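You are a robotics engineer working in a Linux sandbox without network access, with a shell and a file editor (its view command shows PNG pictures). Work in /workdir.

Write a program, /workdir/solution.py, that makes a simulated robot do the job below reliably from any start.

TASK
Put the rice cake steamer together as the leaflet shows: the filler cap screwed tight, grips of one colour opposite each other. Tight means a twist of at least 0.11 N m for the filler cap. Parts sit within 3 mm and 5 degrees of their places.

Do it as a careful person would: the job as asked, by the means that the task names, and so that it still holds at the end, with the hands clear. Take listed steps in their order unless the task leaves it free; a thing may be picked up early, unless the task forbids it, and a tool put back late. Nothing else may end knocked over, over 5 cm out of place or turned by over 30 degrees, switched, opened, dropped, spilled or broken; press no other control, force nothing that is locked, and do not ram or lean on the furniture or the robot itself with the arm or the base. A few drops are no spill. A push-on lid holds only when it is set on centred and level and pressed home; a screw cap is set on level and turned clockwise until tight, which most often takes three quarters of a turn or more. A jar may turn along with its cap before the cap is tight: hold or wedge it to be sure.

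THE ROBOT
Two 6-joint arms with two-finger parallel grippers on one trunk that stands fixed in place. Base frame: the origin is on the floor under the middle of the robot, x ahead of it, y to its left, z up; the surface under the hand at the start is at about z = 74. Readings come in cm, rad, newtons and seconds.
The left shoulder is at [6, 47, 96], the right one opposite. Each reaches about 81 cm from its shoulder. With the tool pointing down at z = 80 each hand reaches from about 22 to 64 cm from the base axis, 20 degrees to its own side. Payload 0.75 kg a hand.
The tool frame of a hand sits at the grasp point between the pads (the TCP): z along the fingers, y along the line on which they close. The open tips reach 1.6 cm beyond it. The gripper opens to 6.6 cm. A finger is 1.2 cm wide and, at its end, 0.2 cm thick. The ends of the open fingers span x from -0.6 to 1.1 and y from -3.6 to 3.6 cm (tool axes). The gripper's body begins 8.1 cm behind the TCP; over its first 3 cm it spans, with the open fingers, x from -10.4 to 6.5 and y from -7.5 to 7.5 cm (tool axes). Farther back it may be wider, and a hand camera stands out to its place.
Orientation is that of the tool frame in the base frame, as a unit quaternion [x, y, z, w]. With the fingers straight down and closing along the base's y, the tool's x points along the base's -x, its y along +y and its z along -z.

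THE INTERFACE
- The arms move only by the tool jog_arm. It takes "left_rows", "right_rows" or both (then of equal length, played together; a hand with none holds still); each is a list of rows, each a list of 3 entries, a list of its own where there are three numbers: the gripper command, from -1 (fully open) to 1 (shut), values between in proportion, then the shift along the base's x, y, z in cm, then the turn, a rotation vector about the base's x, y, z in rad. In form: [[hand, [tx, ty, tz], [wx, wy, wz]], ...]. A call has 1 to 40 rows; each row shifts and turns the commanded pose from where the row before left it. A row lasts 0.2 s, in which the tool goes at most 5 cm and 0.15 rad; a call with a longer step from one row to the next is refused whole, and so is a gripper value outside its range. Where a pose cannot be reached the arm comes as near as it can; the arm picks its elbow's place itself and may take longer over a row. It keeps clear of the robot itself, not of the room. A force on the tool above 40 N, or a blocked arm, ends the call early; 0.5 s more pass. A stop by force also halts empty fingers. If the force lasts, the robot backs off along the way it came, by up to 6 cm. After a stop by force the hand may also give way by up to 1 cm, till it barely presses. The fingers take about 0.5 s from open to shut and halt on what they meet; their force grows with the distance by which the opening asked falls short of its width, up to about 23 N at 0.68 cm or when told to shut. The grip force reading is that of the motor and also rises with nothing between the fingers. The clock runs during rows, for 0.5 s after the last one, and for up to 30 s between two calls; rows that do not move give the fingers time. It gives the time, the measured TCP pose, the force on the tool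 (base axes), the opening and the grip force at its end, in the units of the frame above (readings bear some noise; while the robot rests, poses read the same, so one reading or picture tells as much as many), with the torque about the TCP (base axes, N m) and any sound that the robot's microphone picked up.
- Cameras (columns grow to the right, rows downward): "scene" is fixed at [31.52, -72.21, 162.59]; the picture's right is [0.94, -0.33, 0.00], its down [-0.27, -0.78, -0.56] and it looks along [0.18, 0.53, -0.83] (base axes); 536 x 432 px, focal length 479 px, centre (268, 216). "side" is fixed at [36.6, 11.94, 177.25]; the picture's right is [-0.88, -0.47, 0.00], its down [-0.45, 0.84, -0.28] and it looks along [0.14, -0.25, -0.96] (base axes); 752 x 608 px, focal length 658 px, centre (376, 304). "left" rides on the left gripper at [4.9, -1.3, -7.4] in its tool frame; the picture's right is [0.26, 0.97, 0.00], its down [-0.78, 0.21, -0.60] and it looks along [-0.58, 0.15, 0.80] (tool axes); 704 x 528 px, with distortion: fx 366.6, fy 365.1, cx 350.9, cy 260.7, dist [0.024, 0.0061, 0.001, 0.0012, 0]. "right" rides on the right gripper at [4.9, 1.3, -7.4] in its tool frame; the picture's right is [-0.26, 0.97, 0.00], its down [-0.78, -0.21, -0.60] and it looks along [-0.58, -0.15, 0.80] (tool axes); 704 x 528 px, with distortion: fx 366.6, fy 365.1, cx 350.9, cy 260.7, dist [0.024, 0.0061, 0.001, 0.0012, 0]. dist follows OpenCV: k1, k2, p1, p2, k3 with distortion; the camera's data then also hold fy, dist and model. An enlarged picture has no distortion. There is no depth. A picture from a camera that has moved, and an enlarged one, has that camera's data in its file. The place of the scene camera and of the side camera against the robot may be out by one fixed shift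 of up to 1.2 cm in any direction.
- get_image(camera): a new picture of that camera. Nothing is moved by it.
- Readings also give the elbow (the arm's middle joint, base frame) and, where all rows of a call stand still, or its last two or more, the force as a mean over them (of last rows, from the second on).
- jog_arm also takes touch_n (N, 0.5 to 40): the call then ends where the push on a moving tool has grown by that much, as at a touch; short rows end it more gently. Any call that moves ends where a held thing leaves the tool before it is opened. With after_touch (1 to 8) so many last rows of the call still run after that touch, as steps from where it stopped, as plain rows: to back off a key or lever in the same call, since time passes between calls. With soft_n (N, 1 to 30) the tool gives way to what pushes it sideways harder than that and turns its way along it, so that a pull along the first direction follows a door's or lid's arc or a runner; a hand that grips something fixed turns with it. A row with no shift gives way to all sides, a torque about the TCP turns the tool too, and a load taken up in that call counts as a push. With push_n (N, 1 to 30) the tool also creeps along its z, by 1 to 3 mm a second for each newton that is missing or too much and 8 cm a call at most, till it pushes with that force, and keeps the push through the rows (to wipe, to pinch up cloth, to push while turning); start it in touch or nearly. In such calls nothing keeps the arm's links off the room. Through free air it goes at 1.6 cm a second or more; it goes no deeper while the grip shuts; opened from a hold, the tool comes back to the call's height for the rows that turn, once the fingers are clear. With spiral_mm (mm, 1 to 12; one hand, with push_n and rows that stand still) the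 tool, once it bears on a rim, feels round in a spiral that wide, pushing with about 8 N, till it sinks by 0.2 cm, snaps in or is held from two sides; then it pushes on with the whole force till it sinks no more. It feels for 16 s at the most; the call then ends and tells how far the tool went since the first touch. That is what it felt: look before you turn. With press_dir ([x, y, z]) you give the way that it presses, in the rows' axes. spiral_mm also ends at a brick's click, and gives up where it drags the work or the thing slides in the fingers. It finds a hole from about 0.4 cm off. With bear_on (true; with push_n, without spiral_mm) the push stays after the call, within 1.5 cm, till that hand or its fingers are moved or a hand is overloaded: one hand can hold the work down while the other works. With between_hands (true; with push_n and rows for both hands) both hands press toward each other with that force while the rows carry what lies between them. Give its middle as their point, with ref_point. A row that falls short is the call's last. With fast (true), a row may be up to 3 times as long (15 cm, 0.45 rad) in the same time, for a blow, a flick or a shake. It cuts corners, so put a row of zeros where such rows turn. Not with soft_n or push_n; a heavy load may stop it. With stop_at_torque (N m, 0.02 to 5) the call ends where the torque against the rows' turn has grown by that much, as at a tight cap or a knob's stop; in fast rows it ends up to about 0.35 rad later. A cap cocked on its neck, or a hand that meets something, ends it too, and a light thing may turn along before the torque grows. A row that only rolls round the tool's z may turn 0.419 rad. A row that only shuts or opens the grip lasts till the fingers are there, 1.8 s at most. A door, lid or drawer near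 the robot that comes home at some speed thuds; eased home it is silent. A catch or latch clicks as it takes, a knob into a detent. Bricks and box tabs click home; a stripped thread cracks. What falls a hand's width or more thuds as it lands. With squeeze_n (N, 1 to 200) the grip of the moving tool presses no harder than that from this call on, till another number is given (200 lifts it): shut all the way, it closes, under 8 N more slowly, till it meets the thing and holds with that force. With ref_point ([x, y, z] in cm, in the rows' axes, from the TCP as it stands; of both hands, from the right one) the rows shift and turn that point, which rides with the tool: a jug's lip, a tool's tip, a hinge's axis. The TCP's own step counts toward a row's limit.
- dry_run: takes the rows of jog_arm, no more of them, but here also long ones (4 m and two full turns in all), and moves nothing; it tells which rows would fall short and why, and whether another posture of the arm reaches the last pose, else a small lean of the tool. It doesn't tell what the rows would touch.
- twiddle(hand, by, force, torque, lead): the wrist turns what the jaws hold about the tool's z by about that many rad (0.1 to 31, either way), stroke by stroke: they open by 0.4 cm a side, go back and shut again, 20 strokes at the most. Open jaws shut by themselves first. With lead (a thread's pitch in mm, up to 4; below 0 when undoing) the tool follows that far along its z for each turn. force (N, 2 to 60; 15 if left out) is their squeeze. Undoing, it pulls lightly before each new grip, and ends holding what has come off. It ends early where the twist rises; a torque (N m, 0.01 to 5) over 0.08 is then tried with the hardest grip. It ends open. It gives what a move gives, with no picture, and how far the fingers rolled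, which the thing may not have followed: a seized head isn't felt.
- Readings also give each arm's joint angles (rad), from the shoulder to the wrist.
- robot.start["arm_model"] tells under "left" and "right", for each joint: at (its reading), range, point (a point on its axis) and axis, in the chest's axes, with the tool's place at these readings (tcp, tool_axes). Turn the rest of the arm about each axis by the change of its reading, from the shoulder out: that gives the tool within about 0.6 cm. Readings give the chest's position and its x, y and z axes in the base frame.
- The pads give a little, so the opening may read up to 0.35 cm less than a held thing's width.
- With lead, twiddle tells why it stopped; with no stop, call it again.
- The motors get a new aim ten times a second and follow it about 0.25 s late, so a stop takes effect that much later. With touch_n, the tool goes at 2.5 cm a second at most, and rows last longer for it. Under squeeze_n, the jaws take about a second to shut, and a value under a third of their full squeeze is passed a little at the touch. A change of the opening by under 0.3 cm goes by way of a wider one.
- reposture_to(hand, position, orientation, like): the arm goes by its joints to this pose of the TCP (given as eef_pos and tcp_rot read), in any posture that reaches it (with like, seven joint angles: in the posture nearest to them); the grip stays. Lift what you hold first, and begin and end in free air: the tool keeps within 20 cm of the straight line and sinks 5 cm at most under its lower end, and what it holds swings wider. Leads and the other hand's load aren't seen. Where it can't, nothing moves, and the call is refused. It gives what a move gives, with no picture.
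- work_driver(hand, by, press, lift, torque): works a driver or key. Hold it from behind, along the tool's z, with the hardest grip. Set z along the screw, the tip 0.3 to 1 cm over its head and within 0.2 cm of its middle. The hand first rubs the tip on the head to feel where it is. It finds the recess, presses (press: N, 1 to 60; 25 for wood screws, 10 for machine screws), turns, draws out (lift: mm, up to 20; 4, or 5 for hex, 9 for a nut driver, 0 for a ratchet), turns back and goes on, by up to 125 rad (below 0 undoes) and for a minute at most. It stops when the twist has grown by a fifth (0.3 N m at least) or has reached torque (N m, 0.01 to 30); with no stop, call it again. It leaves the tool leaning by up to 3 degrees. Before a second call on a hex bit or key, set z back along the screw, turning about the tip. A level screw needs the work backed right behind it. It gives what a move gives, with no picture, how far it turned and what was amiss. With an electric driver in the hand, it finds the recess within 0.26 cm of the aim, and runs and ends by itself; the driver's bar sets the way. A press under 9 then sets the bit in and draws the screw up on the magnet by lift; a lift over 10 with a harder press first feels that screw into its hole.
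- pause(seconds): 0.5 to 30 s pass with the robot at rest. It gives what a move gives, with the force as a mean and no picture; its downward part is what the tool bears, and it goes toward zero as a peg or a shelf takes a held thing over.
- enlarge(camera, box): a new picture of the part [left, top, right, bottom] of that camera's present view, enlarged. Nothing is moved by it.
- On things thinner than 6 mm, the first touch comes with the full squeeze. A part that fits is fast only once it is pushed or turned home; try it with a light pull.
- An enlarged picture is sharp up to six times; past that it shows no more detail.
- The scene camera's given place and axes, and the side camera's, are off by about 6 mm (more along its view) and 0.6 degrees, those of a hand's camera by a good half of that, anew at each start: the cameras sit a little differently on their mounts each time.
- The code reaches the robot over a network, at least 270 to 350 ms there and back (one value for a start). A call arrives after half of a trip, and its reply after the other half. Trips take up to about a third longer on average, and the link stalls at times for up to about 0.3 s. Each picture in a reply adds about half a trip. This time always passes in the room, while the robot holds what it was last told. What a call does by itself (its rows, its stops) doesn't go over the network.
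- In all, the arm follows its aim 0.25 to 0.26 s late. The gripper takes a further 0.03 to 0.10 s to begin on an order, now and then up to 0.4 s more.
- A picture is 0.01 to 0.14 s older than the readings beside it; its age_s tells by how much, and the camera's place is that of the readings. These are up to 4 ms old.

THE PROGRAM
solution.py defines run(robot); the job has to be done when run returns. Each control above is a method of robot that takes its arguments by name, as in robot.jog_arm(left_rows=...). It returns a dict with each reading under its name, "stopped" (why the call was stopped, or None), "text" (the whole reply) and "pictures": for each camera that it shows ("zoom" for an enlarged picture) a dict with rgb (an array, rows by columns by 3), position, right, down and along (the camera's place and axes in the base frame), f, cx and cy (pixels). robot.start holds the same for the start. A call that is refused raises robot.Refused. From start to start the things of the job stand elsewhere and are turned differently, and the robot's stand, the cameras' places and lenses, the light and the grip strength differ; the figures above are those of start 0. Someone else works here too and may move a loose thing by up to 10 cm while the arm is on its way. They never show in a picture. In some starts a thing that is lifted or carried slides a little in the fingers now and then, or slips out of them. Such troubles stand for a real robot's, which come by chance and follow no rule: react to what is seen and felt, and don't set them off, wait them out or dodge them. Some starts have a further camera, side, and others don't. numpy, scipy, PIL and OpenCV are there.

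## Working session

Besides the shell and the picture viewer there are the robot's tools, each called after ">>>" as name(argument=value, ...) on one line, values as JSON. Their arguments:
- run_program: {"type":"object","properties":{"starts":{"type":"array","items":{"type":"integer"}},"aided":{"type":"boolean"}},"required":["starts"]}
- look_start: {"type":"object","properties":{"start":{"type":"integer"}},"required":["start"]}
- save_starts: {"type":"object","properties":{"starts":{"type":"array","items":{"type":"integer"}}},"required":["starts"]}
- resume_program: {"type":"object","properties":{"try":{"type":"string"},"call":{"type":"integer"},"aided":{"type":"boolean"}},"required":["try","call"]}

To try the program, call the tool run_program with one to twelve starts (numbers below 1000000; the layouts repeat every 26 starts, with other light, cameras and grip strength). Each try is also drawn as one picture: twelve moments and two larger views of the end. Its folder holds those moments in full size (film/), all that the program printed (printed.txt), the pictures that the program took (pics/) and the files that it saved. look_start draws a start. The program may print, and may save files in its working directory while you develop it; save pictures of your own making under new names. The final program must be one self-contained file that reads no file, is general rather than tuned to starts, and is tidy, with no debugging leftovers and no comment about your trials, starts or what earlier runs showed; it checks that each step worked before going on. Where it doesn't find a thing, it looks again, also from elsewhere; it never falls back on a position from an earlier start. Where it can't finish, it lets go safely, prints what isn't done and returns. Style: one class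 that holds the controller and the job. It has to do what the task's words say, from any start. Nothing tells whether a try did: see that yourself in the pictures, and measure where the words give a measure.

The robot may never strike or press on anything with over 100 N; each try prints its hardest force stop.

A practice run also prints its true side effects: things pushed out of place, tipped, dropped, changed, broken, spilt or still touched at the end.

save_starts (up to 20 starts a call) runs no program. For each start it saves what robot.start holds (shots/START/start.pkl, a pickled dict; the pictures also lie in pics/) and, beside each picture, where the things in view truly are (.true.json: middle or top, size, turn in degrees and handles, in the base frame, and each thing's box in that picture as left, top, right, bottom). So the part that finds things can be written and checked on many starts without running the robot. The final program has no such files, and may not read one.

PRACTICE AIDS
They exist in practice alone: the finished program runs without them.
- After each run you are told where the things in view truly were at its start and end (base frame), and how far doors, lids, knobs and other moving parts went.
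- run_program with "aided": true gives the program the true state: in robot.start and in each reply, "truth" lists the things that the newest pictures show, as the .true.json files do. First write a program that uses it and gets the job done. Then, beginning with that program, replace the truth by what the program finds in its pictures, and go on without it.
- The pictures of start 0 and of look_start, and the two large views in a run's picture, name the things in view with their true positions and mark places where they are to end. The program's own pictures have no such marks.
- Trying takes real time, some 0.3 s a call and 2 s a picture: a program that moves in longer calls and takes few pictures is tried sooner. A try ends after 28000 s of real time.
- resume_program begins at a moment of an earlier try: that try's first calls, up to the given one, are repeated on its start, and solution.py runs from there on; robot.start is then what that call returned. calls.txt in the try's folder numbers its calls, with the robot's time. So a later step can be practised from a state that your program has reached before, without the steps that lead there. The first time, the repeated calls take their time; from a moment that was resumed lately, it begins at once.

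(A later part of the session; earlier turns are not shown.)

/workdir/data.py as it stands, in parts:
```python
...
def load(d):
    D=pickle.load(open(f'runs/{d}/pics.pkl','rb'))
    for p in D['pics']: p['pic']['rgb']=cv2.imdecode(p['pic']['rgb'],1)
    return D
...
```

```bash
cd /workdir && grep -n -E "SETBACK|-- call" runs/018_start104/log.txt | tail -45 | head -8; echo; n=$(grep -n "SETBACK" runs/018_start104/log.txt | head -1 | cut -d: -f1); sed -n "$((n-40)),$((n+32))p" runs/018_start104/log.txt | cut -c1-200
```

```text
241:1187 -- call 531
258:1258 -- call 568
275:1319 -- call 599
292:1391 -- call 631
309:1465 -- call 663
319:1502 -- call 684
332:1544 SETBACK RuntimeError('the tube is not where it was') []
336:1575 -- call 719

732   #86 seated inspect cap (46.26 -72.14 83.51) chg (-0.05 -0.03 0.01) err (-0.04 -0.64 -0.04) lean 0.0/0.0 sh 0.72 n 28 
732 -- call 310
732 INSTALL right seal (40.78 -22.37 74.00) > (51.07 -75.42 82.83) tilt 0 swing -36 0 effort 6.9
738   #87 see confirm seal (40.85 -22.36 74.00) chg (0.07 0.01 0.00) err (-0.15 -0.36 0.00) lean 0.0/0.0 sh 0.88 n 59 sc 0.70 seen 1.00
741   #88 see confirm seal (40.87 -22.38 74.00) chg (0.02 -0.01 0.00) err (-0.13 -0.38 0.00) lean 0.0/0.0 sh 0.84 n 56 sc 0.74 seen 1.00
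749   steer True from (0.02 -0.07 0.87) to (-0.07 -0.07 -0.06) 6s rot 0.5 F [2.4, 1.5, 1.6] 
753   #89 held pick seal (41.01 -22.47 76.98) chg (-0.05 0.01 0.16) err (-0.18 -0.37 0.18) lean 0.7/1.0 sh 1.00 n 51 
753   open 3.67
762   #90 held sight_guide seal (53.64 -73.73 89.55) chg (-0.01 0.01 0.01) err (-0.15 -0.44 0.25) lean 1.0/1.0 sh 0.94 n 48 
762   #90 see sight_guide nozzle (50.60 -75.99 82.83) chg (-0.47 -0.57 0.00) err (0.20 -0.39 0.00) lean 0.0/0.0 sh 0.39 n 9 sc 0.69 seen 1.00
762   #90 see sight_guide nozzle (50.29 -76.22 82.83) chg (-0.78 -0.80 0.00) err (-0.11 -0.62 0.00) lean 0.0/0.0 sh 1.00 n 23 sc 1.00 seen 1.00
767   #91 held enter seal (50.24 -76.24 88.54) chg (-0.00 0.01 0.01) err (-0.16 -0.54 0.24) lean 0.4/2.0 sh 0.86 n 43 
772   steer True from (-0.05 -0.02 0.89) to (-0.09 -0.01 -0.24) 5s rot 0.3 F [-4.7, 3.0, 1.0] true (50.40 -75.80 87.20) tilt 2.0
784   wiggle from (-0.09 -0.01 1.11) to (0.04 0.11 -0.05) F [1.6, -0.6, 2.1] true (50.50 -75.70 86.00) 2
784   #92 held enter seal (50.30 -76.18 86.27) chg (-0.01 0.01 0.05) err (-0.19 -0.49 0.27) lean 1.3/2.0 sh 0.68 n 34 
784   ENTER seal True
789   steer True from (0.05 0.06 0.53) to (0.05 0.05 0.33) 3s rot 0.0 F [-5.0, 5.8, 9.5] true (50.50 -75.70 82.90) tilt 2.0
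798   #94 see inspect lid (46.13 -72.43 81.50) chg (-0.18 -0.31 0.00) err (-0.17 -0.53 0.00) lean 0.0/0.0 sh 0.50 n 60 sc 0.35 seen 0.58
798   #94 seated inspect seal (50.22 -76.54 83.00) chg (0.01 0.01 0.17) err (-0.18 -0.54 0.10) lean 0.0/0.0 sh 1.00 n 34 
798 -- call 342
798 INSTALL right seal (50.58 -24.44 74.00) > (50.24 -68.34 82.83) tilt 0 swing 0 36 effort 6.9
804   #95 see confirm seal (50.60 -24.44 74.00) chg (0.02 -0.00 0.00) err (-0.20 -0.44 0.00) lean 0.0/0.0 sh 0.94 n 63 sc 0.79 seen 1.00
807   #96 see confirm seal (50.62 -24.44 74.00) chg (0.02 0.00 0.00) err (-0.18 -0.44 0.00) lean 0.0/0.0 sh 0.92 n 61 sc 0.95 seen 1.00
815   steer True from (0.14 0.06 0.98) to (-0.08 0.03 -0.20) 6s rot 0.2 F [-1.3, -1.8, 2.7] 
818   #97 held pick seal (50.59 -24.23 76.84) chg (-0.06 -0.01 0.19) err (-0.20 -0.42 0.14) lean 1.1/0.0 sh 1.00 n 50 
818   open 3.58
826   #98 held sight_guide seal (51.00 -65.13 89.51) chg (-0.01 0.00 0.02) err (-0.19 -0.53 0.21) lean 0.8/1.0 sh 1.00 n 50 
826   #98 see sight_guide nozzle (50.30 -68.34 82.83) chg (0.06 -0.00 0.00) err (-0.10 -0.54 0.00) lean 0.0/0.0 sh 1.00 n 23 sc 1.00 seen 1.00
831   #99 held enter seal (50.29 -68.37 88.51) chg (-0.01 -0.00 0.01) err (-0.20 -0.57 0.21) lean 0.3/2.0 sh 0.92 n 47 
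837   steer True from (-0.01 -0.03 0.86) to (-0.05 0.05 -0.04) 6s rot 0.2 F [2.3, -0.6, 3.3] true (50.50 -67.80 87.40) tilt 2.0
850   wiggle from (-0.05 0.05 1.31) to (-0.15 0.17 -0.22) F [-1.0, 0.9, 1.3] true (50.40 -67.60 85.80) 1
850   #100 held enter seal (50.13 -68.14 86.14) chg (-0.02 0.01 0.05) err (-0.14 -0.54 0.34) lean 2.8/1.0 sh 0.68 n 34 
850   ENTER seal True
858   steer True from (-0.10 0.12 0.79) to (0.09 -0.04 0.34) 4s rot 0.8 F [-3.1, 3.0, 14.2] true (50.40 -67.60 83.00) tilt 2.0
870   #102 see inspect lid (46.04 -72.39 81.50) chg (-0.09 0.04 0.00) err (-0.26 -0.59 0.00) lean 0.0/0.0 sh 0.53 n 78 sc 0.39 seen 0.74
870   #102 seated inspect seal (50.15 -68.24 82.79) chg (0.03 0.03 -0.04) err (-0.25 -0.64 -0.11) lean 0.0/0.0 sh 1.00 n 33 
870 -- call 376
870 INSTALL right seal (43.27 -1.29 74.00) > (41.95 -76.51 82.83) tilt 10 swing 0 -60 effort 7.5
878   #103 see confirm seal (43.27 -1.34 74.00) chg (-0.00 -0.05 0.00) err (-0.23 -0.34 0.00) lean 0.0/0.0 sh 0.87 n 58 sc 0.78 seen 1.00
881   #104 see confirm seal (42.52 -1.94 74.00) chg (-0.75 -0.60 0.00) err (-0.28 6.56 0.00) lean 0.0/0.0 sh 0.00 n 0 sc 0.02 seen 1.00
881 SETBACK RuntimeError('the seal is not where it was') []
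886 -- call 382
886 SEARCH seal (43.27 -1.34 74.00)
896   found (42.38 -8.94 74.00) (array([42.8, -8.5, 74. ]), 0)
896 -- call 388
896 INSTALL right seal (42.38 -8.94 74.00) > (41.95 -76.51 82.83) tilt 0 swing 0 -72 effort 7.0
899   #108 see confirm seal (42.53 -8.83 74.00) chg (0.16 0.11 0.00) err (-0.27 -0.33 0.00) lean 0.0/0.0 sh 0.88 n 59 sc 0.80 seen 1.00
902   #109 see confirm seal (42.57 -8.85 74.00) chg (0.04 -0.02 0.00) err (-0.23 -0.35 0.00) lean 0.0/0.0 sh 0.91 n 61 sc 0.86 seen 1.00
910   steer True from (0.05 0.24 1.08) to (-0.06 -0.05 -0.17) 6s rot 0.5 F [2.1, 1.6, 1.5] 
914   #110 held pick seal (42.55 -8.74 76.90) chg (-0.03 -0.03 0.17) err (-0.34 -0.43 0.10) lean 0.6/1.0 sh 1.00 n 50 
914   open 3.62
925   #111 held sight_guide seal (43.70 -78.95 89.19) chg (0.00 0.01 0.02) err (-0.10 -0.56 0.29) lean 1.1/0.0 sh 1.00 n 49 
925   #111 see sight_guide nozzle (42.00 -76.52 82.83) chg (0.05 -0.01 0.00) err (-0.20 -0.62 0.00) lean 0.0/0.0 sh 1.00 n 23 sc 1.00 seen 1.00
930   #112 held enter seal (41.82 -76.64 88.78) chg (0.01 0.01 0.01) err (-0.18 -0.55 0.28) lean 0.2/1.0 sh 1.00 n 49 
948   steer True from (-0.19 -0.13 1.13) to (0.03 -0.04 -0.11) 18s rot 0.3 F [1.7, 1.2, 4.3] true (42.00 -76.10 87.30) tilt 1.0
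961   wiggle from (0.03 -0.04 1.24) to (-0.03 0.04 -0.08) F [2.4, -0.4, 2.2] true (42.00 -76.10 86.00) 1
961   #113 held enter seal (41.82 -76.61 86.24) chg (0.01 0.01 0.03) err (-0.18 -0.52 0.34) lean 0.9/1.0 sh 0.78 n 38 
961   ENTER seal True
966   steer True from (0.07 0.15 0.36) to (0.08 0.13 0.33) 2s rot 0.1 F [0.4, 1.4, 14.1] true (41.90 -76.00 83.00) tilt 1.0
976   #115 see inspect lid (45.92 -72.55 81.50) chg (-0.12 -0.17 0.00) err (0.02 -0.65 0.00) lean 0.0/0.0 sh 0.65 n 72 sc 0.59 seen 0.74
976   #115 seated inspect seal (41.67 -76.57 82.85) chg (-0.04 -0.02 0.02) err (-0.03 -0.57 -0.05) lean 0.0/0.0 sh 1.00 n 34 
976 -- call 429
976 INSTALL right seal (43.66 9.61 74.00) > (41.92 -68.35 82.83) tilt 28 swing 0 0 effort 8.9
985   #116 see confirm seal (43.63 9.51 74.00) chg (-0.04 -0.10 0.00) err (-0.37 -0.39 0.00) lean 0.0/0.0 sh 0.85 n 50 sc 0.81 seen 0.91
988   #117 see confirm seal (43.61 9.50 74.00) chg (-0.02 -0.00 0.00) err (-0.39 -0.40 0.00) lean 0.0/0.0 sh 0.74 n 45 sc 0.86 seen 1.00
993   steer True from (0.01 -0.09 0.85) to (-0.01 -0.08 -0.22) 3s rot 0.4 F [-9.1, -12.9, 2.9] 
996   #118 held pick seal (43.49 9.48 76.70) chg (-0.04 -0.01 0.21) err (-0.41 -0.42 0.20) lean 0.1/0.0 sh 0.93 n 39 
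996   open 3.65
1009   #119 held sight_guide seal (43.32 -69.09 89.84) chg (0.00 -0.00 -0.01) err (-0.29 -0.49 0.34) lean 0.4/1.0 sh 0.71 n 30 
1009   #119 see sight_guide nozzle (41.89 -68.41 82.83) chg (-0.03 -0.07 0.00) err (0.02 -0.68 0.00) lean 0.0/0.0 sh 1.00 n 23 sc 1.00 seen 1.00
1013   #120 held enter seal (41.74 -68.50 88.58) chg (-0.02 0.02 0.02) err (-0.26 -0.40 0.28) lean 0.7/1.0 sh 0.88 n 37 
1020   steer True from (-0.15 -0.08 0.93) to (-0.04 0.02 -0.13) 6s rot 0.2 F [-1.8, 2.2, 3.5] true (42.00 -68.00 87.30) tilt 1.0
1032   wiggle from (-0.04 0.02 1.22) to (0.13 -0.03 -0.01) F [0.3, 0.1, 1.8] true (42.30 -68.10 86.00) 1
```

```bash
cd /workdir && cat runs/018_start110/log.txt | sed -n '20,70p' | cut -c1-260; echo ======; n=$(grep -n "SETBACK" runs/018_start101/log.txt | head -1 | cut -d: -f1); sed -n "$((n-12)),$((n+22))p" runs/018_start101/log.txt | cut -c1-220
```

```text
168 -- call 71
168 ROUTES ([array([54.24, -9.28, 74.  ])], [array([ 54.24, -39.28,  74.  ])]) real 790
168 DRAG right (57.81 -1.94 74.00) > (54.24 -9.28 74.00) cost 2.1
206   #35 see drag pot (57.81 -1.94 74.00) chg (-0.00 -0.00 0.00) err (-0.09 -0.04 0.05) lean 0.0/0.0 sh 0.96 n 225 sc 0.93 seen 0.84
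222   #36 see drag pot (54.45 -8.94 74.00) chg (0.21 0.35 0.00) err (-0.15 -0.14 0.05) lean 0.0/0.0 sh 0.99 n 234 sc 0.97 seen 0.85
222 -- call 81
225   #37 see confirm pot (54.42 -8.90 74.00) chg (-0.02 0.04 0.00) err (-0.18 -0.10 0.05) lean 0.0/0.0 sh 0.99 n 158 sc 0.97 seen 0.57
225 INSTALL right guard (58.07 -30.36 74.00) > (54.45 -8.94 78.60) tilt 20 swing 0 0 effort 6.6
228   #38 see confirm guard (58.04 -30.35 74.00) chg (-0.03 0.00 0.00) err (-0.16 -0.05 0.00) lean 0.0/0.0 sh 0.97 n 410 sc 1.00 seen 0.72
232   #39 see confirm guard (58.06 -30.36 74.00) chg (0.02 -0.01 0.00) err (-0.14 -0.06 0.00) lean 0.0/0.0 sh 0.94 n 368 sc 1.00 seen 0.61
240   steer True from (-0.11 -0.00 0.65) to (-0.09 0.02 -0.32) 4s rot 0.5 F [-6.0, -2.2, 3.9] 
243   #40 held pick guard (58.15 -30.31 76.49) chg (0.13 0.07 -0.01) err (-0.14 -0.11 0.09) lean 0.3/0.0 sh 0.89 n 204 
243   open 1.68
247   jog right STOP stopped in row 15 (right hand): the held thing left the tool; the commanded pose is now th roll 0.01 (55.35 -17.47 87.81) F [10.2, 6.5, -1.4] tau -0.07 open 0.0
247 SETBACK RuntimeError('the guard has left the fingers') [('splash guard', [57.5, -26.9, 79.4], 28)]
251 -- call 97
251 SEARCH guard (55.70 -17.24 74.00)
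349 SETBACK LookupError('the guard is nowhere to be seen') [('splash guard', [57.5, -26.9, 79.4], 28)]
355 END real 1096
======
382   #56 see confirm seal (49.00 6.64 74.00) chg (0.01 0.02 0.00) err (-0.20 -0.16 0.00) lean 0.0/0.0 sh 0.79 n 48 sc 0.89 seen 1.00
393   steer True from (0.13 0.03 1.10) to (0.03 -0.13 -0.26) 9s rot 0.7 F [-11.8, -13.7, 3.0] 
396   #57 held pick seal (48.94 6.29 76.60) chg (0.03 -0.07 0.15) err (-0.36 -0.21 0.10) lean 0.2/0.0 sh 0.81 n 34 
396   open 3.67
402   #58 held put_down seal (58.47 -27.27 76.40) chg (-0.03 0.00 0.02) err (-0.33 -0.17 0.10) lean 0.3/0.0 sh 0.83 n 34 
410   steer True from (-0.07 0.07 0.66) to (0.08 -0.03 0.16) 6s rot 1.1 F [-7.2, -3.4, 10.1] true (58.90 -27.10 74.00) tilt 0.0
415   #59 see put_down seal (58.76 -27.26 74.00) chg (0.27 -0.05 0.00) err (-0.14 -0.16 0.00) lean 0.0/0.0 sh 0.80 n 49 sc 0.77 seen 1.00
415 -- call 181
415 HOP left lid (67.71 13.95 74.00) > (47.59 -2.11 74.00) tilt 36 swing -12 0 effort 7.2
425   #60 see confirm lid (67.71 13.94 74.00) chg (-0.00 -0.01 0.00) err (-0.09 -0.06 0.00) lean 0.0/0.0 sh 0.92 n 140 sc 0.79 seen 0.64
428   #61 see confirm lid (67.76 13.93 74.00) chg (0.05 -0.01 0.00) err (-0.04 -0.07 0.00) lean 0.0/0.0 sh 0.83 n 108 sc 0.70 seen 0.70
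435   steer True from (0.13 -0.07 1.15) to (-0.04 0.06 0.03) 4s rot 1.0 F [-6.0, 2.1, 2.4] 
438 SETBACK RuntimeError('the lid has left the fingers') []
442 -- call 194
442 SEARCH lid (67.57 14.19 74.00)
452   found (67.67 14.29 74.00) (array([67.7, 14.5, 74. ]), 0)
452 -- call 200
452 HOP left lid (67.67 14.29 74.00) > (47.59 -2.11 74.00) tilt 36 swing -12 0 effort 8.6
456   #65 see confirm lid (67.55 14.42 74.00) chg (-0.12 0.13 0.00) err (-0.15 -0.08 0.00) lean 0.0/0.0 sh 0.87 n 133 sc 0.80 seen 0.61
459   #66 see confirm lid (67.59 14.38 74.00) chg (0.04 -0.04 0.00) err (-0.11 -0.12 0.00) lean 0.0/0.0 sh 0.76 n 104 sc 0.72 seen 0.71
469   steer True from (-0.16 -0.18 0.89) to (-0.01 0.01 -0.06) 7s rot 1.0 F [-5.4, 2.3, 1.5] 
473   #67 held pick lid (67.47 14.65 75.73) chg (0.04 -0.02 0.09) err (-0.02 -0.04 0.03) lean 0.4/0.0 sh 0.73 n 32 
473   open 2.37
477   #68 held put_down lid (47.57 -1.86 76.53) chg (-0.03 0.05 0.03) err (-0.14 -0.06 0.13) lean 0.3/0.0 sh 0.90 n 38 
490   steer True from (-0.06 -0.14 1.09) to (0.05 -0.05 0.23) 10s rot 0.3 F [-6.2, 7.1, 7.1] true (47.80 -2.00 74.00) tilt 0.0
496   #69 see put_down lid (47.74 -2.15 74.00) chg (0.15 -0.04 0.00) err (-0.06 -0.05 0.00) lean 0.0/0.0 sh 0.73 n 94 sc 0.77 seen 0.51
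496 -- call 227
500   #70 see confirm pot (48.94 -67.51 74.00) chg (0.02 -0.07 0.00) err (-0.16 -0.31 0.05) lean 0.0/0.0 sh 0.68 n 109 sc 0.85 seen 0.59
500 INSTALL right lid (47.74 -2.15 74.00) > (48.92 -67.44 81.50) tilt 10 swing 0 0 effort 4.9
512   #71 see confirm lid (47.65 -2.15 74.00) chg (-0.09 -0.01 0.00) err (-0.15 -0.05 0.00) lean 0.0/0.0 sh 0.93 n 169 sc 0.92 seen 0.79
515   #72 see confirm lid (47.66 -2.14 74.00) chg (0.01 0.01 0.00) err (-0.14 -0.04 0.00) lean 0.0/0.0 sh 0.84 n 110 sc 0.83 seen 0.71
520   steer True from (0.13 -0.13 0.95) to (-0.07 -0.01 -0.01) 3s rot 0.2 F [0.8, 1.3, 3.3] 
524   #73 held pick lid (47.62 -2.19 76.15) chg (0.12 0.02 -0.00) err (-0.19 -0.10 0.05) lean 0.3/0.0 sh 0.85 n 72 
524   open 2.37
535   #74 held enter lid (48.88 -67.31 85.41) chg (0.00 -0.00 -0.01) err (-0.20 -0.13 0.11) lean 0.4/1.0 sh 0.88 n 76 
```

View /workdir/runs/018_start110/film.png

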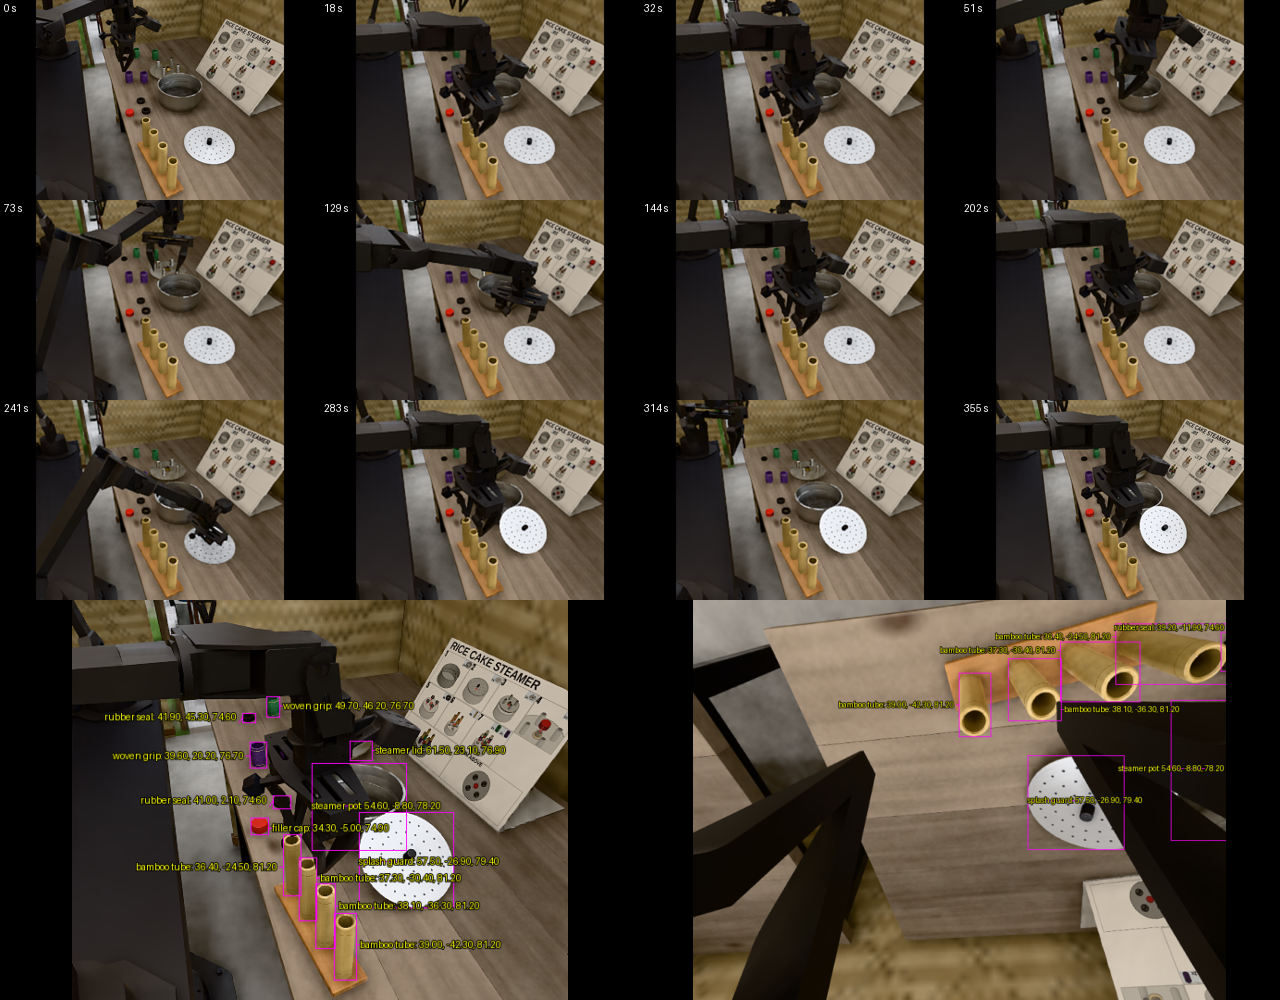

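```bash
cd /workdir && sed -n '319,375p' runs/018_start104/log.txt | cut -c1-200
```

```text
1502 -- call 684
1502 INSTALL right grip (39.29 -4.29 74.00) > (41.83 -77.03 84.53) tilt 0 swing 0 -12 effort 4.3
1512   #177 see confirm grip (39.28 -4.40 74.00) chg (-0.01 -0.10 0.00) err (-0.32 -0.40 0.05) lean 0.0/0.0 sh 0.94 n 103 sc 1.00 seen 1.00
1515   #178 see confirm grip (39.31 -4.42 74.00) chg (0.03 -0.02 0.00) err (-0.29 -0.42 0.05) lean 0.0/0.0 sh 0.96 n 106 sc 1.00 seen 1.00
1525   steer True from (0.11 0.08 0.94) to (-0.03 -0.01 -0.18) 7s rot 0.3 F [-1.0, -1.6, 2.6] 
1529   #179 held pick grip (39.36 -4.42 76.76) chg (-0.02 0.02 0.04) err (-0.26 -0.34 0.01) lean 0.7/0.0 sh 0.79 n 87 
1529   open 3.62
1540   #180 held sight_guide grip (40.23 -80.01 98.17) chg (-0.01 0.01 -0.01) err (-0.14 -0.55 0.12) lean 1.1/1.0 sh 0.81 n 89 
1540   #180 see sight_guide tube (41.82 -76.92 84.03) chg (-0.01 0.11 0.00) err (-0.15 -0.54 -0.07) lean 0.4/0.0 sh 0.47 n 69 sc 0.52 seen 1.00
1540   #180 see sight_guide tube (41.82 -76.92 84.03) chg (-0.01 0.11 0.00) err (-0.15 -0.54 -0.07) lean 0.4/0.0 sh 0.47 n 69 sc 0.52 seen 1.00
1544   #181 held sight_guide grip (45.96 -77.67 98.64) chg (-0.00 -0.00 0.00) err (-0.14 -0.46 0.09) lean 0.2/0.0 sh 0.78 n 86 
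1544   #181 see sight_guide tube (41.63 -76.89 84.03) chg (-0.20 0.14 0.00) err (-0.31 -0.51 -0.07) lean 0.6/0.0 sh 0.52 n 75 sc 0.62 seen 0.93
1544   #181 see sight_guide tube (41.63 -76.89 84.03) chg (-0.20 0.14 0.00) err (-0.31 -0.51 -0.07) lean 0.6/0.0 sh 0.52 n 75 sc 0.62 seen 0.93
1544 SETBACK RuntimeError('the tube is not where it was') []
1557   #182 held put_down grip (39.01 -6.38 76.29) chg (-0.00 0.01 0.01) err (-0.32 -0.39 0.04) lean 0.7/0.0 sh 0.82 n 90 
1566   steer True from (0.18 0.25 0.95) to (0.06 0.07 0.09) 7s rot 0.6 F [1.7, -0.1, 8.8] true (39.50 -5.80 74.05) tilt 0.0
1571   #183 see put_down grip (39.29 -6.19 74.00) chg (0.06 0.13 0.00) err (-0.21 -0.39 0.05) lean 0.0/0.0 sh 0.95 n 105 sc 1.00 seen 1.00
1575 -- call 719
1575 SEARCH lid (46.07 -73.07 81.50)
1587   found (45.88 -72.81 81.50) (array([ 46.2, -72.5,  81.5]), 0)
1587 -- call 725
1587 INSTALL right grip (39.29 -6.19 74.00) > (41.64 -76.78 84.53) tilt 0 swing 0 -12 effort 4.3
1594   #187 see confirm grip (39.30 -6.18 74.00) chg (0.01 0.01 0.00) err (-0.20 -0.38 0.05) lean 0.0/0.0 sh 0.92 n 101 sc 0.99 seen 1.00
1597   #188 see confirm grip (39.26 -6.19 74.00) chg (-0.03 -0.00 0.00) err (-0.24 -0.39 0.05) lean 0.0/0.0 sh 0.95 n 104 sc 1.00 seen 1.00
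1602   steer True from (-0.04 0.11 0.98) to (0.02 -0.03 -0.02) 3s rot 0.2 F [0.0, -0.1, 2.2] 
1606   #189 held pick grip (39.30 -5.89 76.89) chg (-0.05 0.01 0.03) err (-0.33 -0.40 0.04) lean 0.7/1.0 sh 0.79 n 87 
1606   open 3.6
1618   #190 held sight_guide grip (39.96 -79.83 97.82) chg (-0.00 0.01 0.01) err (-0.14 -0.46 0.17) lean 0.6/1.0 sh 0.81 n 89 
1618   #190 see sight_guide tube (41.79 -76.97 84.03) chg (0.16 -0.19 0.00) err (-0.15 -0.56 -0.07) lean 0.5/0.0 sh 0.51 n 75 sc 0.56 seen 1.00
1618   #190 see sight_guide tube (41.79 -76.97 84.03) chg (0.16 -0.19 0.00) err (-0.15 -0.56 -0.07) lean 0.5/0.0 sh 0.51 n 75 sc 0.56 seen 1.00
1621   #191 held sight_guide grip (45.92 -77.32 99.38) chg (0.00 -0.02 -0.01) err (-0.19 -0.49 0.13) lean 0.6/0.0 sh 0.74 n 81 
1621   #191 see sight_guide tube (41.82 -76.87 84.03) chg (0.18 -0.09 0.00) err (-0.20 -0.50 -0.07) lean 0.4/0.0 sh 0.49 n 72 sc 0.63 seen 1.00
1621   #191 see sight_guide tube (41.82 -76.87 84.03) chg (0.18 -0.09 0.00) err (-0.20 -0.50 -0.07) lean 0.4/0.0 sh 0.49 n 72 sc 0.63 seen 1.00
1621 SETBACK RuntimeError('the tube is not where it was') []
1634   #192 held put_down grip (39.02 -6.17 76.35) chg (0.01 0.01 -0.00) err (-0.27 -0.38 0.00) lean 0.2/0.0 sh 0.77 n 85 
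1643   steer True from (-0.00 -0.12 1.05) to (0.14 0.05 0.07) 7s rot 0.2 F [5.6, 4.5, 6.4] true (39.60 -5.80 73.95) tilt 0.0
1648   #193 see put_down grip (39.27 -6.21 74.00) chg (0.05 0.10 0.00) err (-0.33 -0.41 0.05) lean 0.0/0.0 sh 0.92 n 101 sc 1.00 seen 1.00
1652 -- call 756
1652 SEARCH lid (45.88 -72.81 81.50)
1665   found (45.88 -72.81 81.50) (array([ 46.2, -72.5,  81.5]), 0)
1665 -- call 762
1665 INSTALL right grip (39.27 -6.21 74.00) > (41.64 -76.78 84.53) tilt 0 swing 0 -12 effort 4.3
1671   #197 see confirm grip (39.28 -6.21 74.00) chg (0.00 0.00 0.00) err (-0.32 -0.41 0.05) lean 0.0/0.0 sh 0.92 n 101 sc 0.99 seen 1.00
1674   #198 see confirm grip (39.30 -6.22 74.00) chg (0.02 -0.01 0.00) err (-0.30 -0.42 0.05) lean 0.0/0.0 sh 0.95 n 105 sc 1.00 seen 1.00
1680   steer True from (0.05 0.03 0.76) to (0.01 -0.01 -0.07) 3s rot 0.3 F [0.6, 0.4, 0.9] 
1683   #199 held pick grip (39.28 -6.07 76.94) chg (-0.06 -0.04 0.03) err (-0.34 -0.39 0.09) lean 0.7/1.0 sh 0.79 n 87 
1683   open 3.58
1696   #200 held sight_guide grip (40.26 -79.76 98.66) chg (-0.01 0.02 0.00) err (-0.15 -0.47 0.11) lean 0.2/0.0 sh 0.75 n 83 
1696   #200 see sight_guide tube (41.78 -76.93 84.03) chg (0.14 -0.15 0.00) err (-0.18 -0.54 -0.07) lean 0.4/0.0 sh 0.49 n 72 sc 0.51 seen 0.97
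1696   #200 see sight_guide tube (41.78 -76.93 84.03) chg (0.14 -0.15 0.00) err (-0.18 -0.54 -0.07) lean 0.4/0.0 sh 0.49 n 72 sc 0.51 seen 0.97
1699   #201 held sight_guide grip (45.69 -77.33 97.90) chg (-0.00 -0.00 0.02) err (-0.18 -0.45 0.15) lean 0.8/1.0 sh 0.78 n 86 
1699   #201 see sight_guide tube (41.77 -76.90 84.03) chg (0.13 -0.12 0.00) err (-0.23 -0.52 -0.07) lean 0.2/0.0 sh 0.48 n 71 sc 0.62 seen 1.00
1699   #201 see sight_guide tube (41.77 -76.90 84.03) chg (0.13 -0.12 0.00) err (-0.23 -0.52 -0.07) lean 0.2/0.0 sh 0.48 n 71 sc 0.62 seen 1.00
1699 SETBACK RuntimeError('the tube is not where it was') []
1712   #202 held put_down grip (38.94 -6.19 76.57) chg (0.01 0.01 -0.01) err (-0.26 -0.40 0.02) lean 0.2/0.0 sh 0.80 n 88 
1725   steer True from (0.35 0.05 1.00) to (0.00 0.04 0.09) 10s rot 0.5 F [-1.4, -2.3, 7.7] true (39.40 -5.80 74.05) tilt 0.0
1730   #203 see put_down grip (39.16 -6.20 74.00) chg (-0.06 0.11 0.00) err (-0.34 -0.40 0.05) lean 0.0/0.0 sh 0.97 n 107 sc 1.00 seen 1.00
```

```bash
cd /workdir && python rv.py 018_start104 180 181 190 191
```

```text
180 measure sight_guide tube [ 41.82 -76.92  84.03] 0.47
181 measure sight_guide tube [ 41.63 -76.89  84.03] 0.52
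190 measure sight_guide tube [ 41.79 -76.97  84.03] 0.51
191 measure sight_guide tube [ 41.82 -76.87  84.03] 0.49
```

View /workdir/tmp/m1.png

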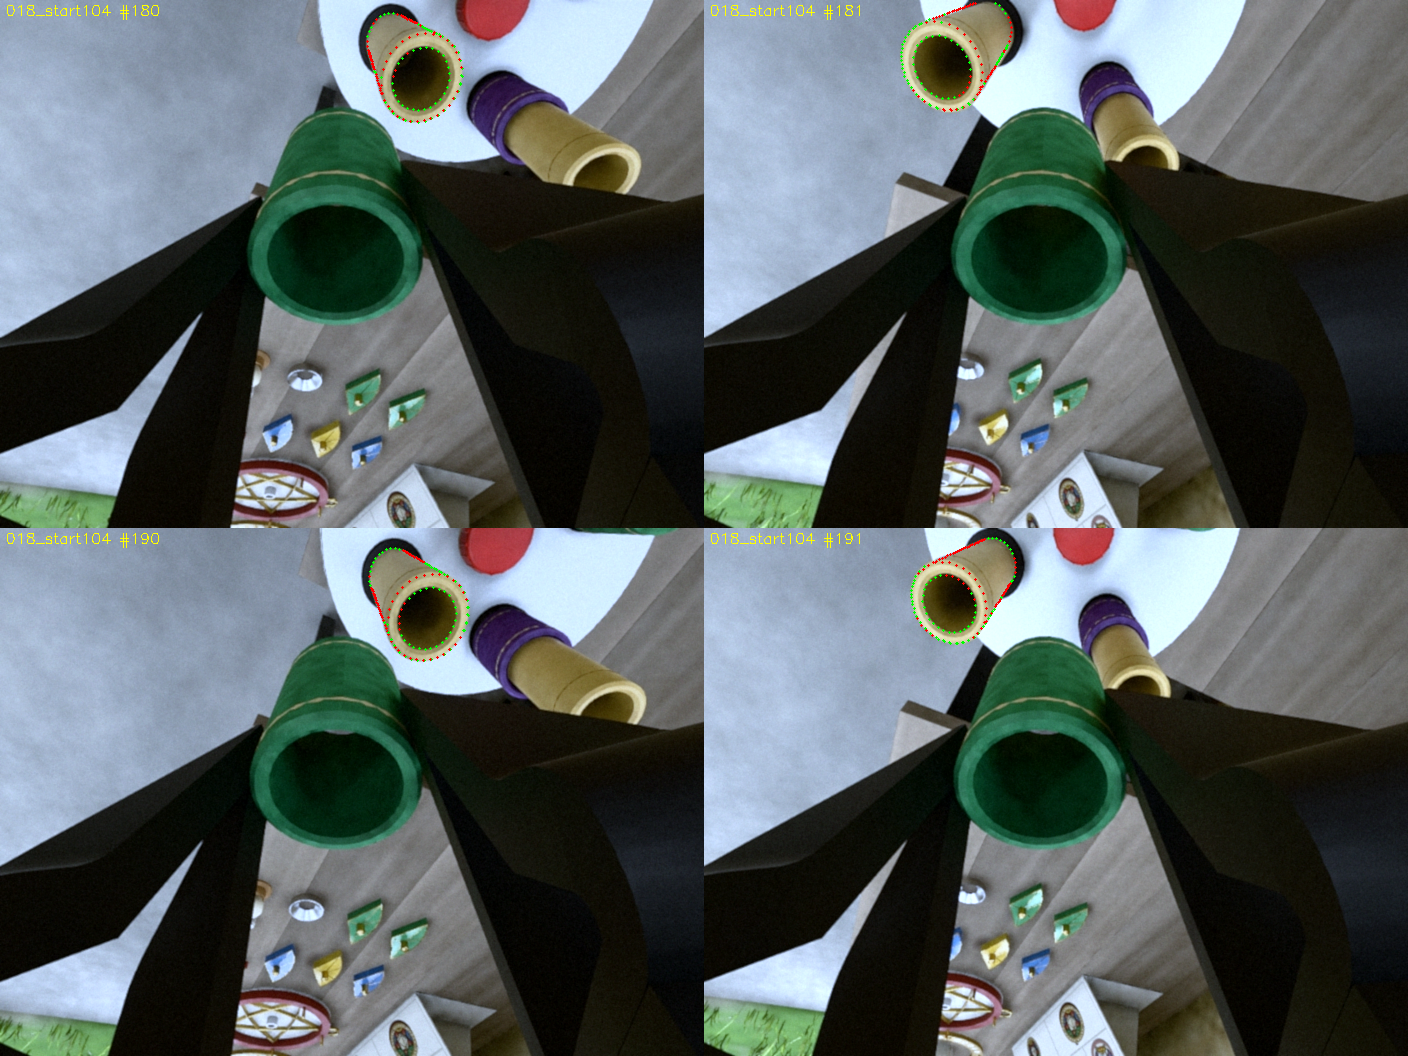

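```bash
cd /workdir && grep -l -E "left the tool|left the fingers" runs/*/log.txt runs/*/printed.txt runs/*/calls.txt 2>/dev/null; echo; for f in $(grep -l -E "left the tool|left the fingers" runs/*/log.txt); do echo "== $f"; grep -B4 -A3 -E "left the tool|left the fingers" $f | cut -c1-230 | head -24; done; ls runs
```

```text
runs/013_start10/log.txt
runs/013_start3/log.txt
runs/013_start6/log.txt
runs/018_start101/log.txt
runs/018_start110/log.txt
runs/013_start10/printed.txt
runs/013_start3/printed.txt
runs/013_start6/printed.txt
runs/018_start101/printed.txt
runs/018_start110/printed.txt

== runs/013_start10/log.txt
634   steer True from (-0.08 0.13 0.46) to (-0.15 0.21 -0.31) 1s F [-10.0, 7.0, 2.8] 
638   #124 held pick lid (57.69 6.99 76.11) chg (0.45 -0.32 0.03) err (-0.17 -0.04 0.11) lean 1.0/1.0 sh 0.50 n 35 
638   open 2.21
640   #125 held put_down lid (53.49 -0.13 76.80) chg (0.00 0.01 -0.00) err (-0.11 -0.01 0.10) lean 0.5/0.0 sh 0.49 n 34 
649 SETBACK RuntimeError('the lid has left the fingers')
654 SEARCH lid (53.57 0.08 74.00)
664   found (54.37 -0.87 74.00) (array([54.4, -0.5, 74. ]), 0)
672   #129 see confirm pot (55.63 -30.46 74.00) chg (0.05 0.03 0.00) err (-0.07 -0.06 0.05) lean 0.0/0.0 sh 0.86 n 140 sc 0.73 seen 0.59
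== runs/013_start3/log.txt
726   jog right {'push_n': 10.0, 'stop_at_torque': 0.18} STOP None [] roll 2.81 z 85.51 F [6.0, 1.5, 10.5] T [-0.37, -0.04, 0.02] open 3.3 (array([ 55.8 , -36.6 ,  84.05]), 0)
726     time_s: 726.2 | left_eef_pos: [33.3, 42.77, 104.03] | left_tcp_rot: [0.076, 0.997, 0.004, 0.006] | left_contact_force: [-0.4, -0.6, 0.5] | left_torque: [-0.01, -0.05, 0.01] | left_opening: 6.6 | left_gripper_force: 0.1 | l
736   jog right {'push_n': 10.0, 'stop_at_torque': 0.18} STOP stopped in row 12 (right hand): the torque grew by the amount asked; the commanded pose is now the measured one [] roll 0.29 z 84.57 F [-1.6, 1.2, 2.6] T [0.09, -0.21, 
736     time_s: 736.4 | left_eef_pos: [33.3, 42.77, 104.04] | left_tcp_rot: [0.076, 0.997, 0.004, 0.006] | left_contact_force: [1.1, -0.5, 0.3] | left_torque: [0.0, 0.02, 0.03] | left_opening: 6.6 | left_gripper_force: 0.1 | left_
736 SETBACK RuntimeError('the cap has left the fingers')
740 SEARCH cap (56.46 -37.04 74.00)
840 SETBACK LookupError('the cap is nowhere to be seen')
847 END real 1466
== runs/013_start6/log.txt
497   open 2.22
500   jog right {} STOP stopped in row 8 (right hand): the force on the tool passed its limit at 40 N (the readings are from after the stop); the commanded pose is now the measured one [] roll 0.02 z 83.23 F [-9.1, -8.6, -3.1] T [
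500 SETBACK RuntimeError('the right arm was stopped: stopped in row 8 (right hand): the force on the tool passed its limit at 40 N (the readings are from after the stop); the commanded pose is now the measured one')
502   jog right {} STOP stopped in row 4 (right hand): the force on the tool passed its limit at 40 N (the readings are from after the stop); the commanded pose is now the measured one [] roll 0.02 z 78.75 F [-9.5, -10.3, 4.4] T [
502 SETBACK RuntimeError('the lid has left the fingers')
505 SEARCH lid (53.78 -3.56 74.00)
515   found (54.23 -3.11 74.00) (array([54.4, -3.3, 74. ]), 0)
519   #82 see confirm pot (53.48 -38.58 74.00) chg (0.02 -0.00 0.00) err (-0.02 -0.08 0.05) lean 0.0/0.0 sh 0.80 n 132 sc 0.87 seen 0.58
== runs/018_start101/log.txt
415 HOP left lid (67.71 13.95 74.00) > (47.59 -2.11 74.00) tilt 36 swing -12 0 effort 7.2
425   #60 see confirm lid (67.71 13.94 74.00) chg (-0.00 -0.01 0.00) err (-0.09 -0.06 0.00) lean 0.0/0.0 sh 0.92 n 140 sc 0.79 seen 0.64
428   #61 see confirm lid (67.76 13.93 74.00) chg (0.05 -0.01 0.00) err (-0.04 -0.07 0.00) lean 0.0/0.0 sh 0.83 n 108 sc 0.70 seen 0.70
435   steer True from (0.13 -0.07 1.15) to (-0.04 0.06 0.03) 4s rot 1.0 F [-6.0, 2.1, 2.4] 
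438 SETBACK RuntimeError('the lid has left the fingers') []
442 -- call 194
442 SEARCH lid (67.57 14.19 74.00)
452   found (67.67 14.29 74.00) (array([67.7, 14.5, 74. ]), 0)
== runs/018_start110/log.txt
232   #39 see confirm guard (58.06 -30.36 74.00) chg (0.02 -0.01 0.00) err (-0.14 -0.06 0.00) lean 0.0/0.0 sh 0.94 n 368 sc 1.00 seen 0.61
240   steer True from (-0.11 -0.00 0.65) to (-0.09 0.02 -0.32) 4s rot 0.5 F [-6.0, -2.2, 3.9] 
243   #40 held pick guard (58.15 -30.31 76.49) chg (0.13 0.07 -0.01) err (-0.14 -0.11 0.09) lean 0.3/0.0 sh 0.89 n 204 
243   open 1.68
247   jog right STOP stopped in row 15 (right hand): the held thing left the tool; the commanded pose is now th roll 0.01 (55.35 -17.47 87.81) F [10.2, 6.5, -1.4] tau -0.07 open 0.0
247 SETBACK RuntimeError('the guard has left the fingers') [('splash guard', [57.5, -26.9, 79.4], 28)]
251 -- call 97
251 SEARCH guard (55.70 -17.24 74.00)
349 SETBACK LookupError('the guard is nowhere to be seen') [('splash guard', [57.5, -26.9, 79.4], 28)]
001_start0
003_start1
004_start2
005_start0
005_start3
005_start4
005_start5
006_start6
007_start6
008_start3
008_start6
008_start9
009_start6
009_start9
010_start3
010_start6
010_start9
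011_start26
011_start27
011_start28
011_start30
011_start31
011_start33
011_start34
011_start36
011_start37
011_start38
013_start0
013_start10
013_start3
013_start6
014_start3
015_start3
016_start0
016_start10
016_start13
016_start17
016_start3
016_start6
017_start17
018_start101
018_start102
018_start103
018_start104
018_start105
018_start106
018_start107
018_start108
018_start109
018_start110
018_start111
018_start112
```

```bash
cd /workdir && for d in runs/018* runs/016*; do echo "== $d: $(grep -c -E 'INSTALL|HOP' $d/log.txt) picks; setbacks:"; grep SETBACK $d/log.txt | cut -c1-120 | head -3; grep -E " held " $d/log.txt | awk '{for(i=1;i<=NF;i++) if($i=="chg"){x=$(i+1);y=$(i+2);z=$(i+3);gsub(/[()]/,"",x);gsub(/[()]/,"",z); if (x*x+y*y+z*z>0.12) print}}' | cut -c1-170; done
```

```text
== runs/018_start101: 23 picks; setbacks:
438 SETBACK RuntimeError('the lid has left the fingers') []
== runs/018_start102: 23 picks; setbacks:
== runs/018_start103: 23 picks; setbacks:
== runs/018_start104: 33 picks; setbacks:
881 SETBACK RuntimeError('the seal is not where it was') []
1544 SETBACK RuntimeError('the tube is not where it was') []
1621 SETBACK RuntimeError('the tube is not where it was') []
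== runs/018_start105: 23 picks; setbacks:
734   #88 held pick seal (41.75 -66.07 77.17) chg (0.01 0.12 0.41) err (0.15 -0.07 0.17) lean 0.8/2.0 sh 0.98 n 44 
== runs/018_start106: 20 picks; setbacks:
== runs/018_start107: 21 picks; setbacks:
== runs/018_start108: 26 picks; setbacks:
== runs/018_start109: 22 picks; setbacks:
1560 SETBACK RuntimeError('the grip is not where it was') []
1016   #122 held enter tube (63.26 -42.57 87.20) chg (-0.65 -0.04 0.05) err (-0.21 -0.15 -0.00) lean 2.3/3.0 sh 0.69 n 96 
== runs/018_start110: 1 picks; setbacks:
247 SETBACK RuntimeError('the guard has left the fingers') [('splash guard', [57.5, -26.9, 79.4], 28)]
349 SETBACK LookupError('the guard is nowhere to be seen') [('splash guard', [57.5, -26.9, 79.4], 28)]
== runs/018_start111: 15 picks; setbacks:
698 SETBACK RuntimeError('the cap does not sit in its place') []
758 SETBACK RuntimeError('the neck is not where it was') []
770 SETBACK RuntimeError('the right arm was stopped: stopped in row 7 (right hand): the force on the tool passed its lim
340   #53 held pick grip (63.31 1.25 76.75) chg (0.32 -0.13 -0.04) err (-0.11 0.07 -0.10) lean 0.6/1.0 sh 0.89 n 66 
380   #59 held put_down lid (54.84 0.98 76.84) chg (0.45 -0.37 0.04) err (-0.26 0.20 0.04) lean 0.4/1.0 sh 0.63 n 27 
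== runs/018_start112: 26 picks; setbacks:
986   #119 held pick seal (39.63 26.41 76.72) chg (-0.04 0.04 0.35) err (-0.06 0.12 0.22) lean 1.6/0.0 sh 0.94 n 49 
== runs/016_start0: 6 picks; setbacks:
443 SETBACK RuntimeError('the lid is not where it was') []
612 SETBACK RuntimeError('the neck is not where it was') []
624 SETBACK RuntimeError('the right arm was stopped: stopped in row 4 (right hand): the force on the tool passed its lim
622   #86 held put_down cap (43.96 -13.82 79.43) chg (0.09 0.03 0.61) err (-0.07 -0.34 0.08) lean 1.8/18.0 sh 0.64 n 25 
== runs/016_start10: 33 picks; setbacks:
398 SETBACK RuntimeError('the lid does not go in') []
1288 SETBACK RuntimeError('the grip does not sit in its place') []
1313 SETBACK RuntimeError('the fingers missed the grip') []
308   #48 held pick lid (56.51 7.89 76.49) chg (0.25 -0.24 0.16) err (-0.35 0.08 0.29) lean 0.7/1.0 sh 0.61 n 45 
310   #49 held put_down lid (53.80 -0.31 76.32) chg (0.27 -0.18 -0.16) err (-0.03 -0.11 0.12) lean 0.7/1.0 sh 0.77 n 43 
== runs/016_start13: 16 picks; setbacks:
216 SETBACK RuntimeError('the fingers missed the seal') []
249 SETBACK RuntimeError('the fingers missed the seal') []
283 SETBACK RuntimeError('the fingers missed the seal') []
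== runs/016_start17: 33 picks; setbacks:
931 SETBACK RuntimeError('the seal does not go in') []
1057 SETBACK RuntimeError('the seal does not go in') []
1161 SETBACK RuntimeError('the fingers missed the seal') []
== runs/016_start3: 6 picks; setbacks:
602 SETBACK RuntimeError('the neck is not where it was') []
610 SETBACK RuntimeError('the right arm was stopped: stopped in row 31 (right hand): the force on the tool passed its li
612 SETBACK RuntimeError('the right arm was stopped: stopped in row 5 (right hand): the force on the tool passed its lim
626   #82 held put_down cap (48.24 -20.61 81.06) chg (0.22 0.05 0.35) err (0.07 -0.16 -0.10) lean 5.3/20.0 sh 0.64 n 25 
== runs/016_start6: 17 picks; setbacks:
363 SETBACK RuntimeError('the right arm was stopped: stopped in row 8 (right hand): the arm was blocked; the commanded p
364 SETBACK RuntimeError('the right arm was stopped: stopped in row 4 (right hand): the force on the tool passed its lim
488 SETBACK RuntimeError('the neck is not where it was') []
234   #40 held pick guard (58.43 -29.84 76.43) chg (0.30 0.21 0.09) err (-0.07 -0.04 0.13) lean 0.2/0.0 sh 0.94 n 259 
367   #57 held put_down lid (53.68 -14.03 75.50) chg (0.37 0.23 0.08) err (-0.10 -0.02 0.08) lean 6.7/7.0 sh 0.85 n 55 
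```

```bash
cd /workdir && cat > t4.py <<'E'
import pickle,sys,numpy as np
np.set_printoptions(precision=2,suppress=True,linewidth=200)
D=pickle.load(open(f'runs/{sys.argv[1]}/meta.pkl','rb'))
for r in D['trace']:
    if float(sys.argv[2])<=r['t']<=float(sys.argv[3]):
        print(r['t'],r['arm'],r['who'],r['pose'][0],'F',r['F'],[t for t in r['truth'] if sys.argv[4] in t[0]])
        if len(sys.argv)>5: print(np.cumsum([s[0] for s in r['steps']],0))
E
python t4.py 018_start110 238 252 guard 1 | tail -50; python t4.py 018_start101 428 443 lid; grep -n -E "^ *(18[5-9]|19[0-5])\b" runs/018_start101/calls.txt | cut -c1-250; sed -n '1,5p' runs/018_start101/calls.txt | cut -c1-200
```

```text
238.1 right steer [ 57.46 -30.52  76.28] F [-7.1, -2.3, 4.0] [('splash guard', [58.2, -30.3, 75.3], 0)]
[[ 0.07  0.14 -0.1 ]
 [ 0.13  0.28 -0.19]
 [ 0.13  0.28 -0.19]]
239.6 right steer [ 57.71 -30.43  76.28] F [-6.0, -2.2, 3.9] [('splash guard', [58.4, -30.2, 75.3], 0)]
[[ 0.2  -0.05  0.  ]
 [ 0.4  -0.11  0.01]
 [ 0.4  -0.11  0.01]]
240.8 right set_fingers [ 57.76 -30.46  76.28] F [-9.3, -2.9, 4.0] [('splash guard', [58.4, -30.2, 75.3], 0)]
[[0. 0. 0.]]
242.9 right follow [ 57.71 -30.46  78.68] F [1.8, 0.1, -5.6] [('splash guard', [58.3, -30.2, 77.7], 0)]
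[[ 0.6   0.19  2.86]
 [ 0.02 -0.03  2.95]
 [-0.01 -0.06  3.57]
 [ 0.5   0.1   4.71]
 [ 0.47  0.08  5.01]
 [ 0.47  0.08  5.01]]
247.4 right follow [ 55.35 -17.47  87.81] F [10.2, 6.5, -1.4] [('splash guard', [57.5, -26.9, 79.4], 28)]
[[ 0.02 -0.03  1.15]
 [-0.09 -0.12  3.13]
 [-0.19 -0.2   5.12]
 [-0.29 -0.28  7.11]
 [-0.39 -0.37  9.09]
 [-0.53 -0.13 10.09]
 [-0.94  0.88  7.75]
 [-1.32  3.02  7.76]
 [-1.71  5.17  7.77]
 [-2.1   7.31  7.79]
 [-2.48  9.45  7.8 ]
 [-2.87 11.6   7.82]
 [-3.26 13.74  7.84]
 [-3.65 15.87  7.87]
 [-4.04 18.01  7.89]
 [-4.43 20.14  7.92]
 [-4.63 21.21  7.94]
 [-4.83 21.07  6.42]
 [-4.83 21.07  6.42]]
248.7 right set_fingers [ 55.32 -17.63  87.6 ] F [11.6, 6.7, -1.4] [('splash guard', [57.5, -26.9, 79.4], 28)]
[[0. 0. 0.]]
251.0 right follow [ 55.31 -17.87  92.36] F [-0.8, -0.1, -4.9] [('splash guard', [57.5, -26.9, 79.4], 28)]
[[ 0.19 -0.03  1.74]
 [ 0.16 -0.07  2.54]
 [ 0.12 -0.12  3.33]
 [ 0.09 -0.16  4.13]
 [ 0.06 -0.2   4.92]
 [ 0.04 -0.22  5.32]
 [ 0.04 -0.22  5.32]]
430.1 left follow [67.53 14.17 79.28] F [-6.7, 3.4, 2.3] [('steamer lid', [67.8, 14.0, 76.9], 0)]
431.6 left steer [67.46 14.2  78.95] F [0.1, -0.4, 1.5] [('steamer lid', [67.8, 14.0, 76.9], 0)]
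433.1 left steer [67.39 14.28 78.45] F [-6.4, 3.1, 2.6] [('steamer lid', [67.8, 14.0, 76.9], 0)]
434.6 left steer [67.36 14.3  78.16] F [-6.0, 2.1, 2.4] [('steamer lid', [67.8, 14.0, 76.9], 0)]
435.9 left set_fingers [67.42 14.25 78.15] F [-11.4, 4.7, 3.5] [('steamer lid', [67.9, 14.0, 76.9], 0)]
437.9 left follow [67.26 14.47 80.53] F [10.3, -5.8, -3.5] [('steamer lid', [67.7, 14.5, 76.9], 0)]
439.4 left set_fingers [67.27 14.57 80.5 ] F [16.2, -7.3, -3.9] [('steamer lid', [67.7, 14.5, 76.9], 0)]
441.9 left follow [67.77 14.52 90.03] F [3.9, -2.5, -4.0] [('steamer lid', [67.7, 14.5, 76.9], 0)]
185:185 427.9 s jog_arm
186:186 428.3 s get_image
187:187 430.1 s jog_arm
188:188 431.6 s jog_arm
189:189 433.1 s jog_arm
190:190 434.6 s jog_arm
191:191 435.9 s jog_arm
192:192 437.9 s jog_arm
193:193 439.4 s jog_arm
194:194 441.9 s jog_arm
195:195 444.8 s jog_arm
1 3.0 s jog_arm
2 6.5 s jog_arm
3 6.9 s get_image
4 9.2 s jog_arm
5 9.6 s get_image
```

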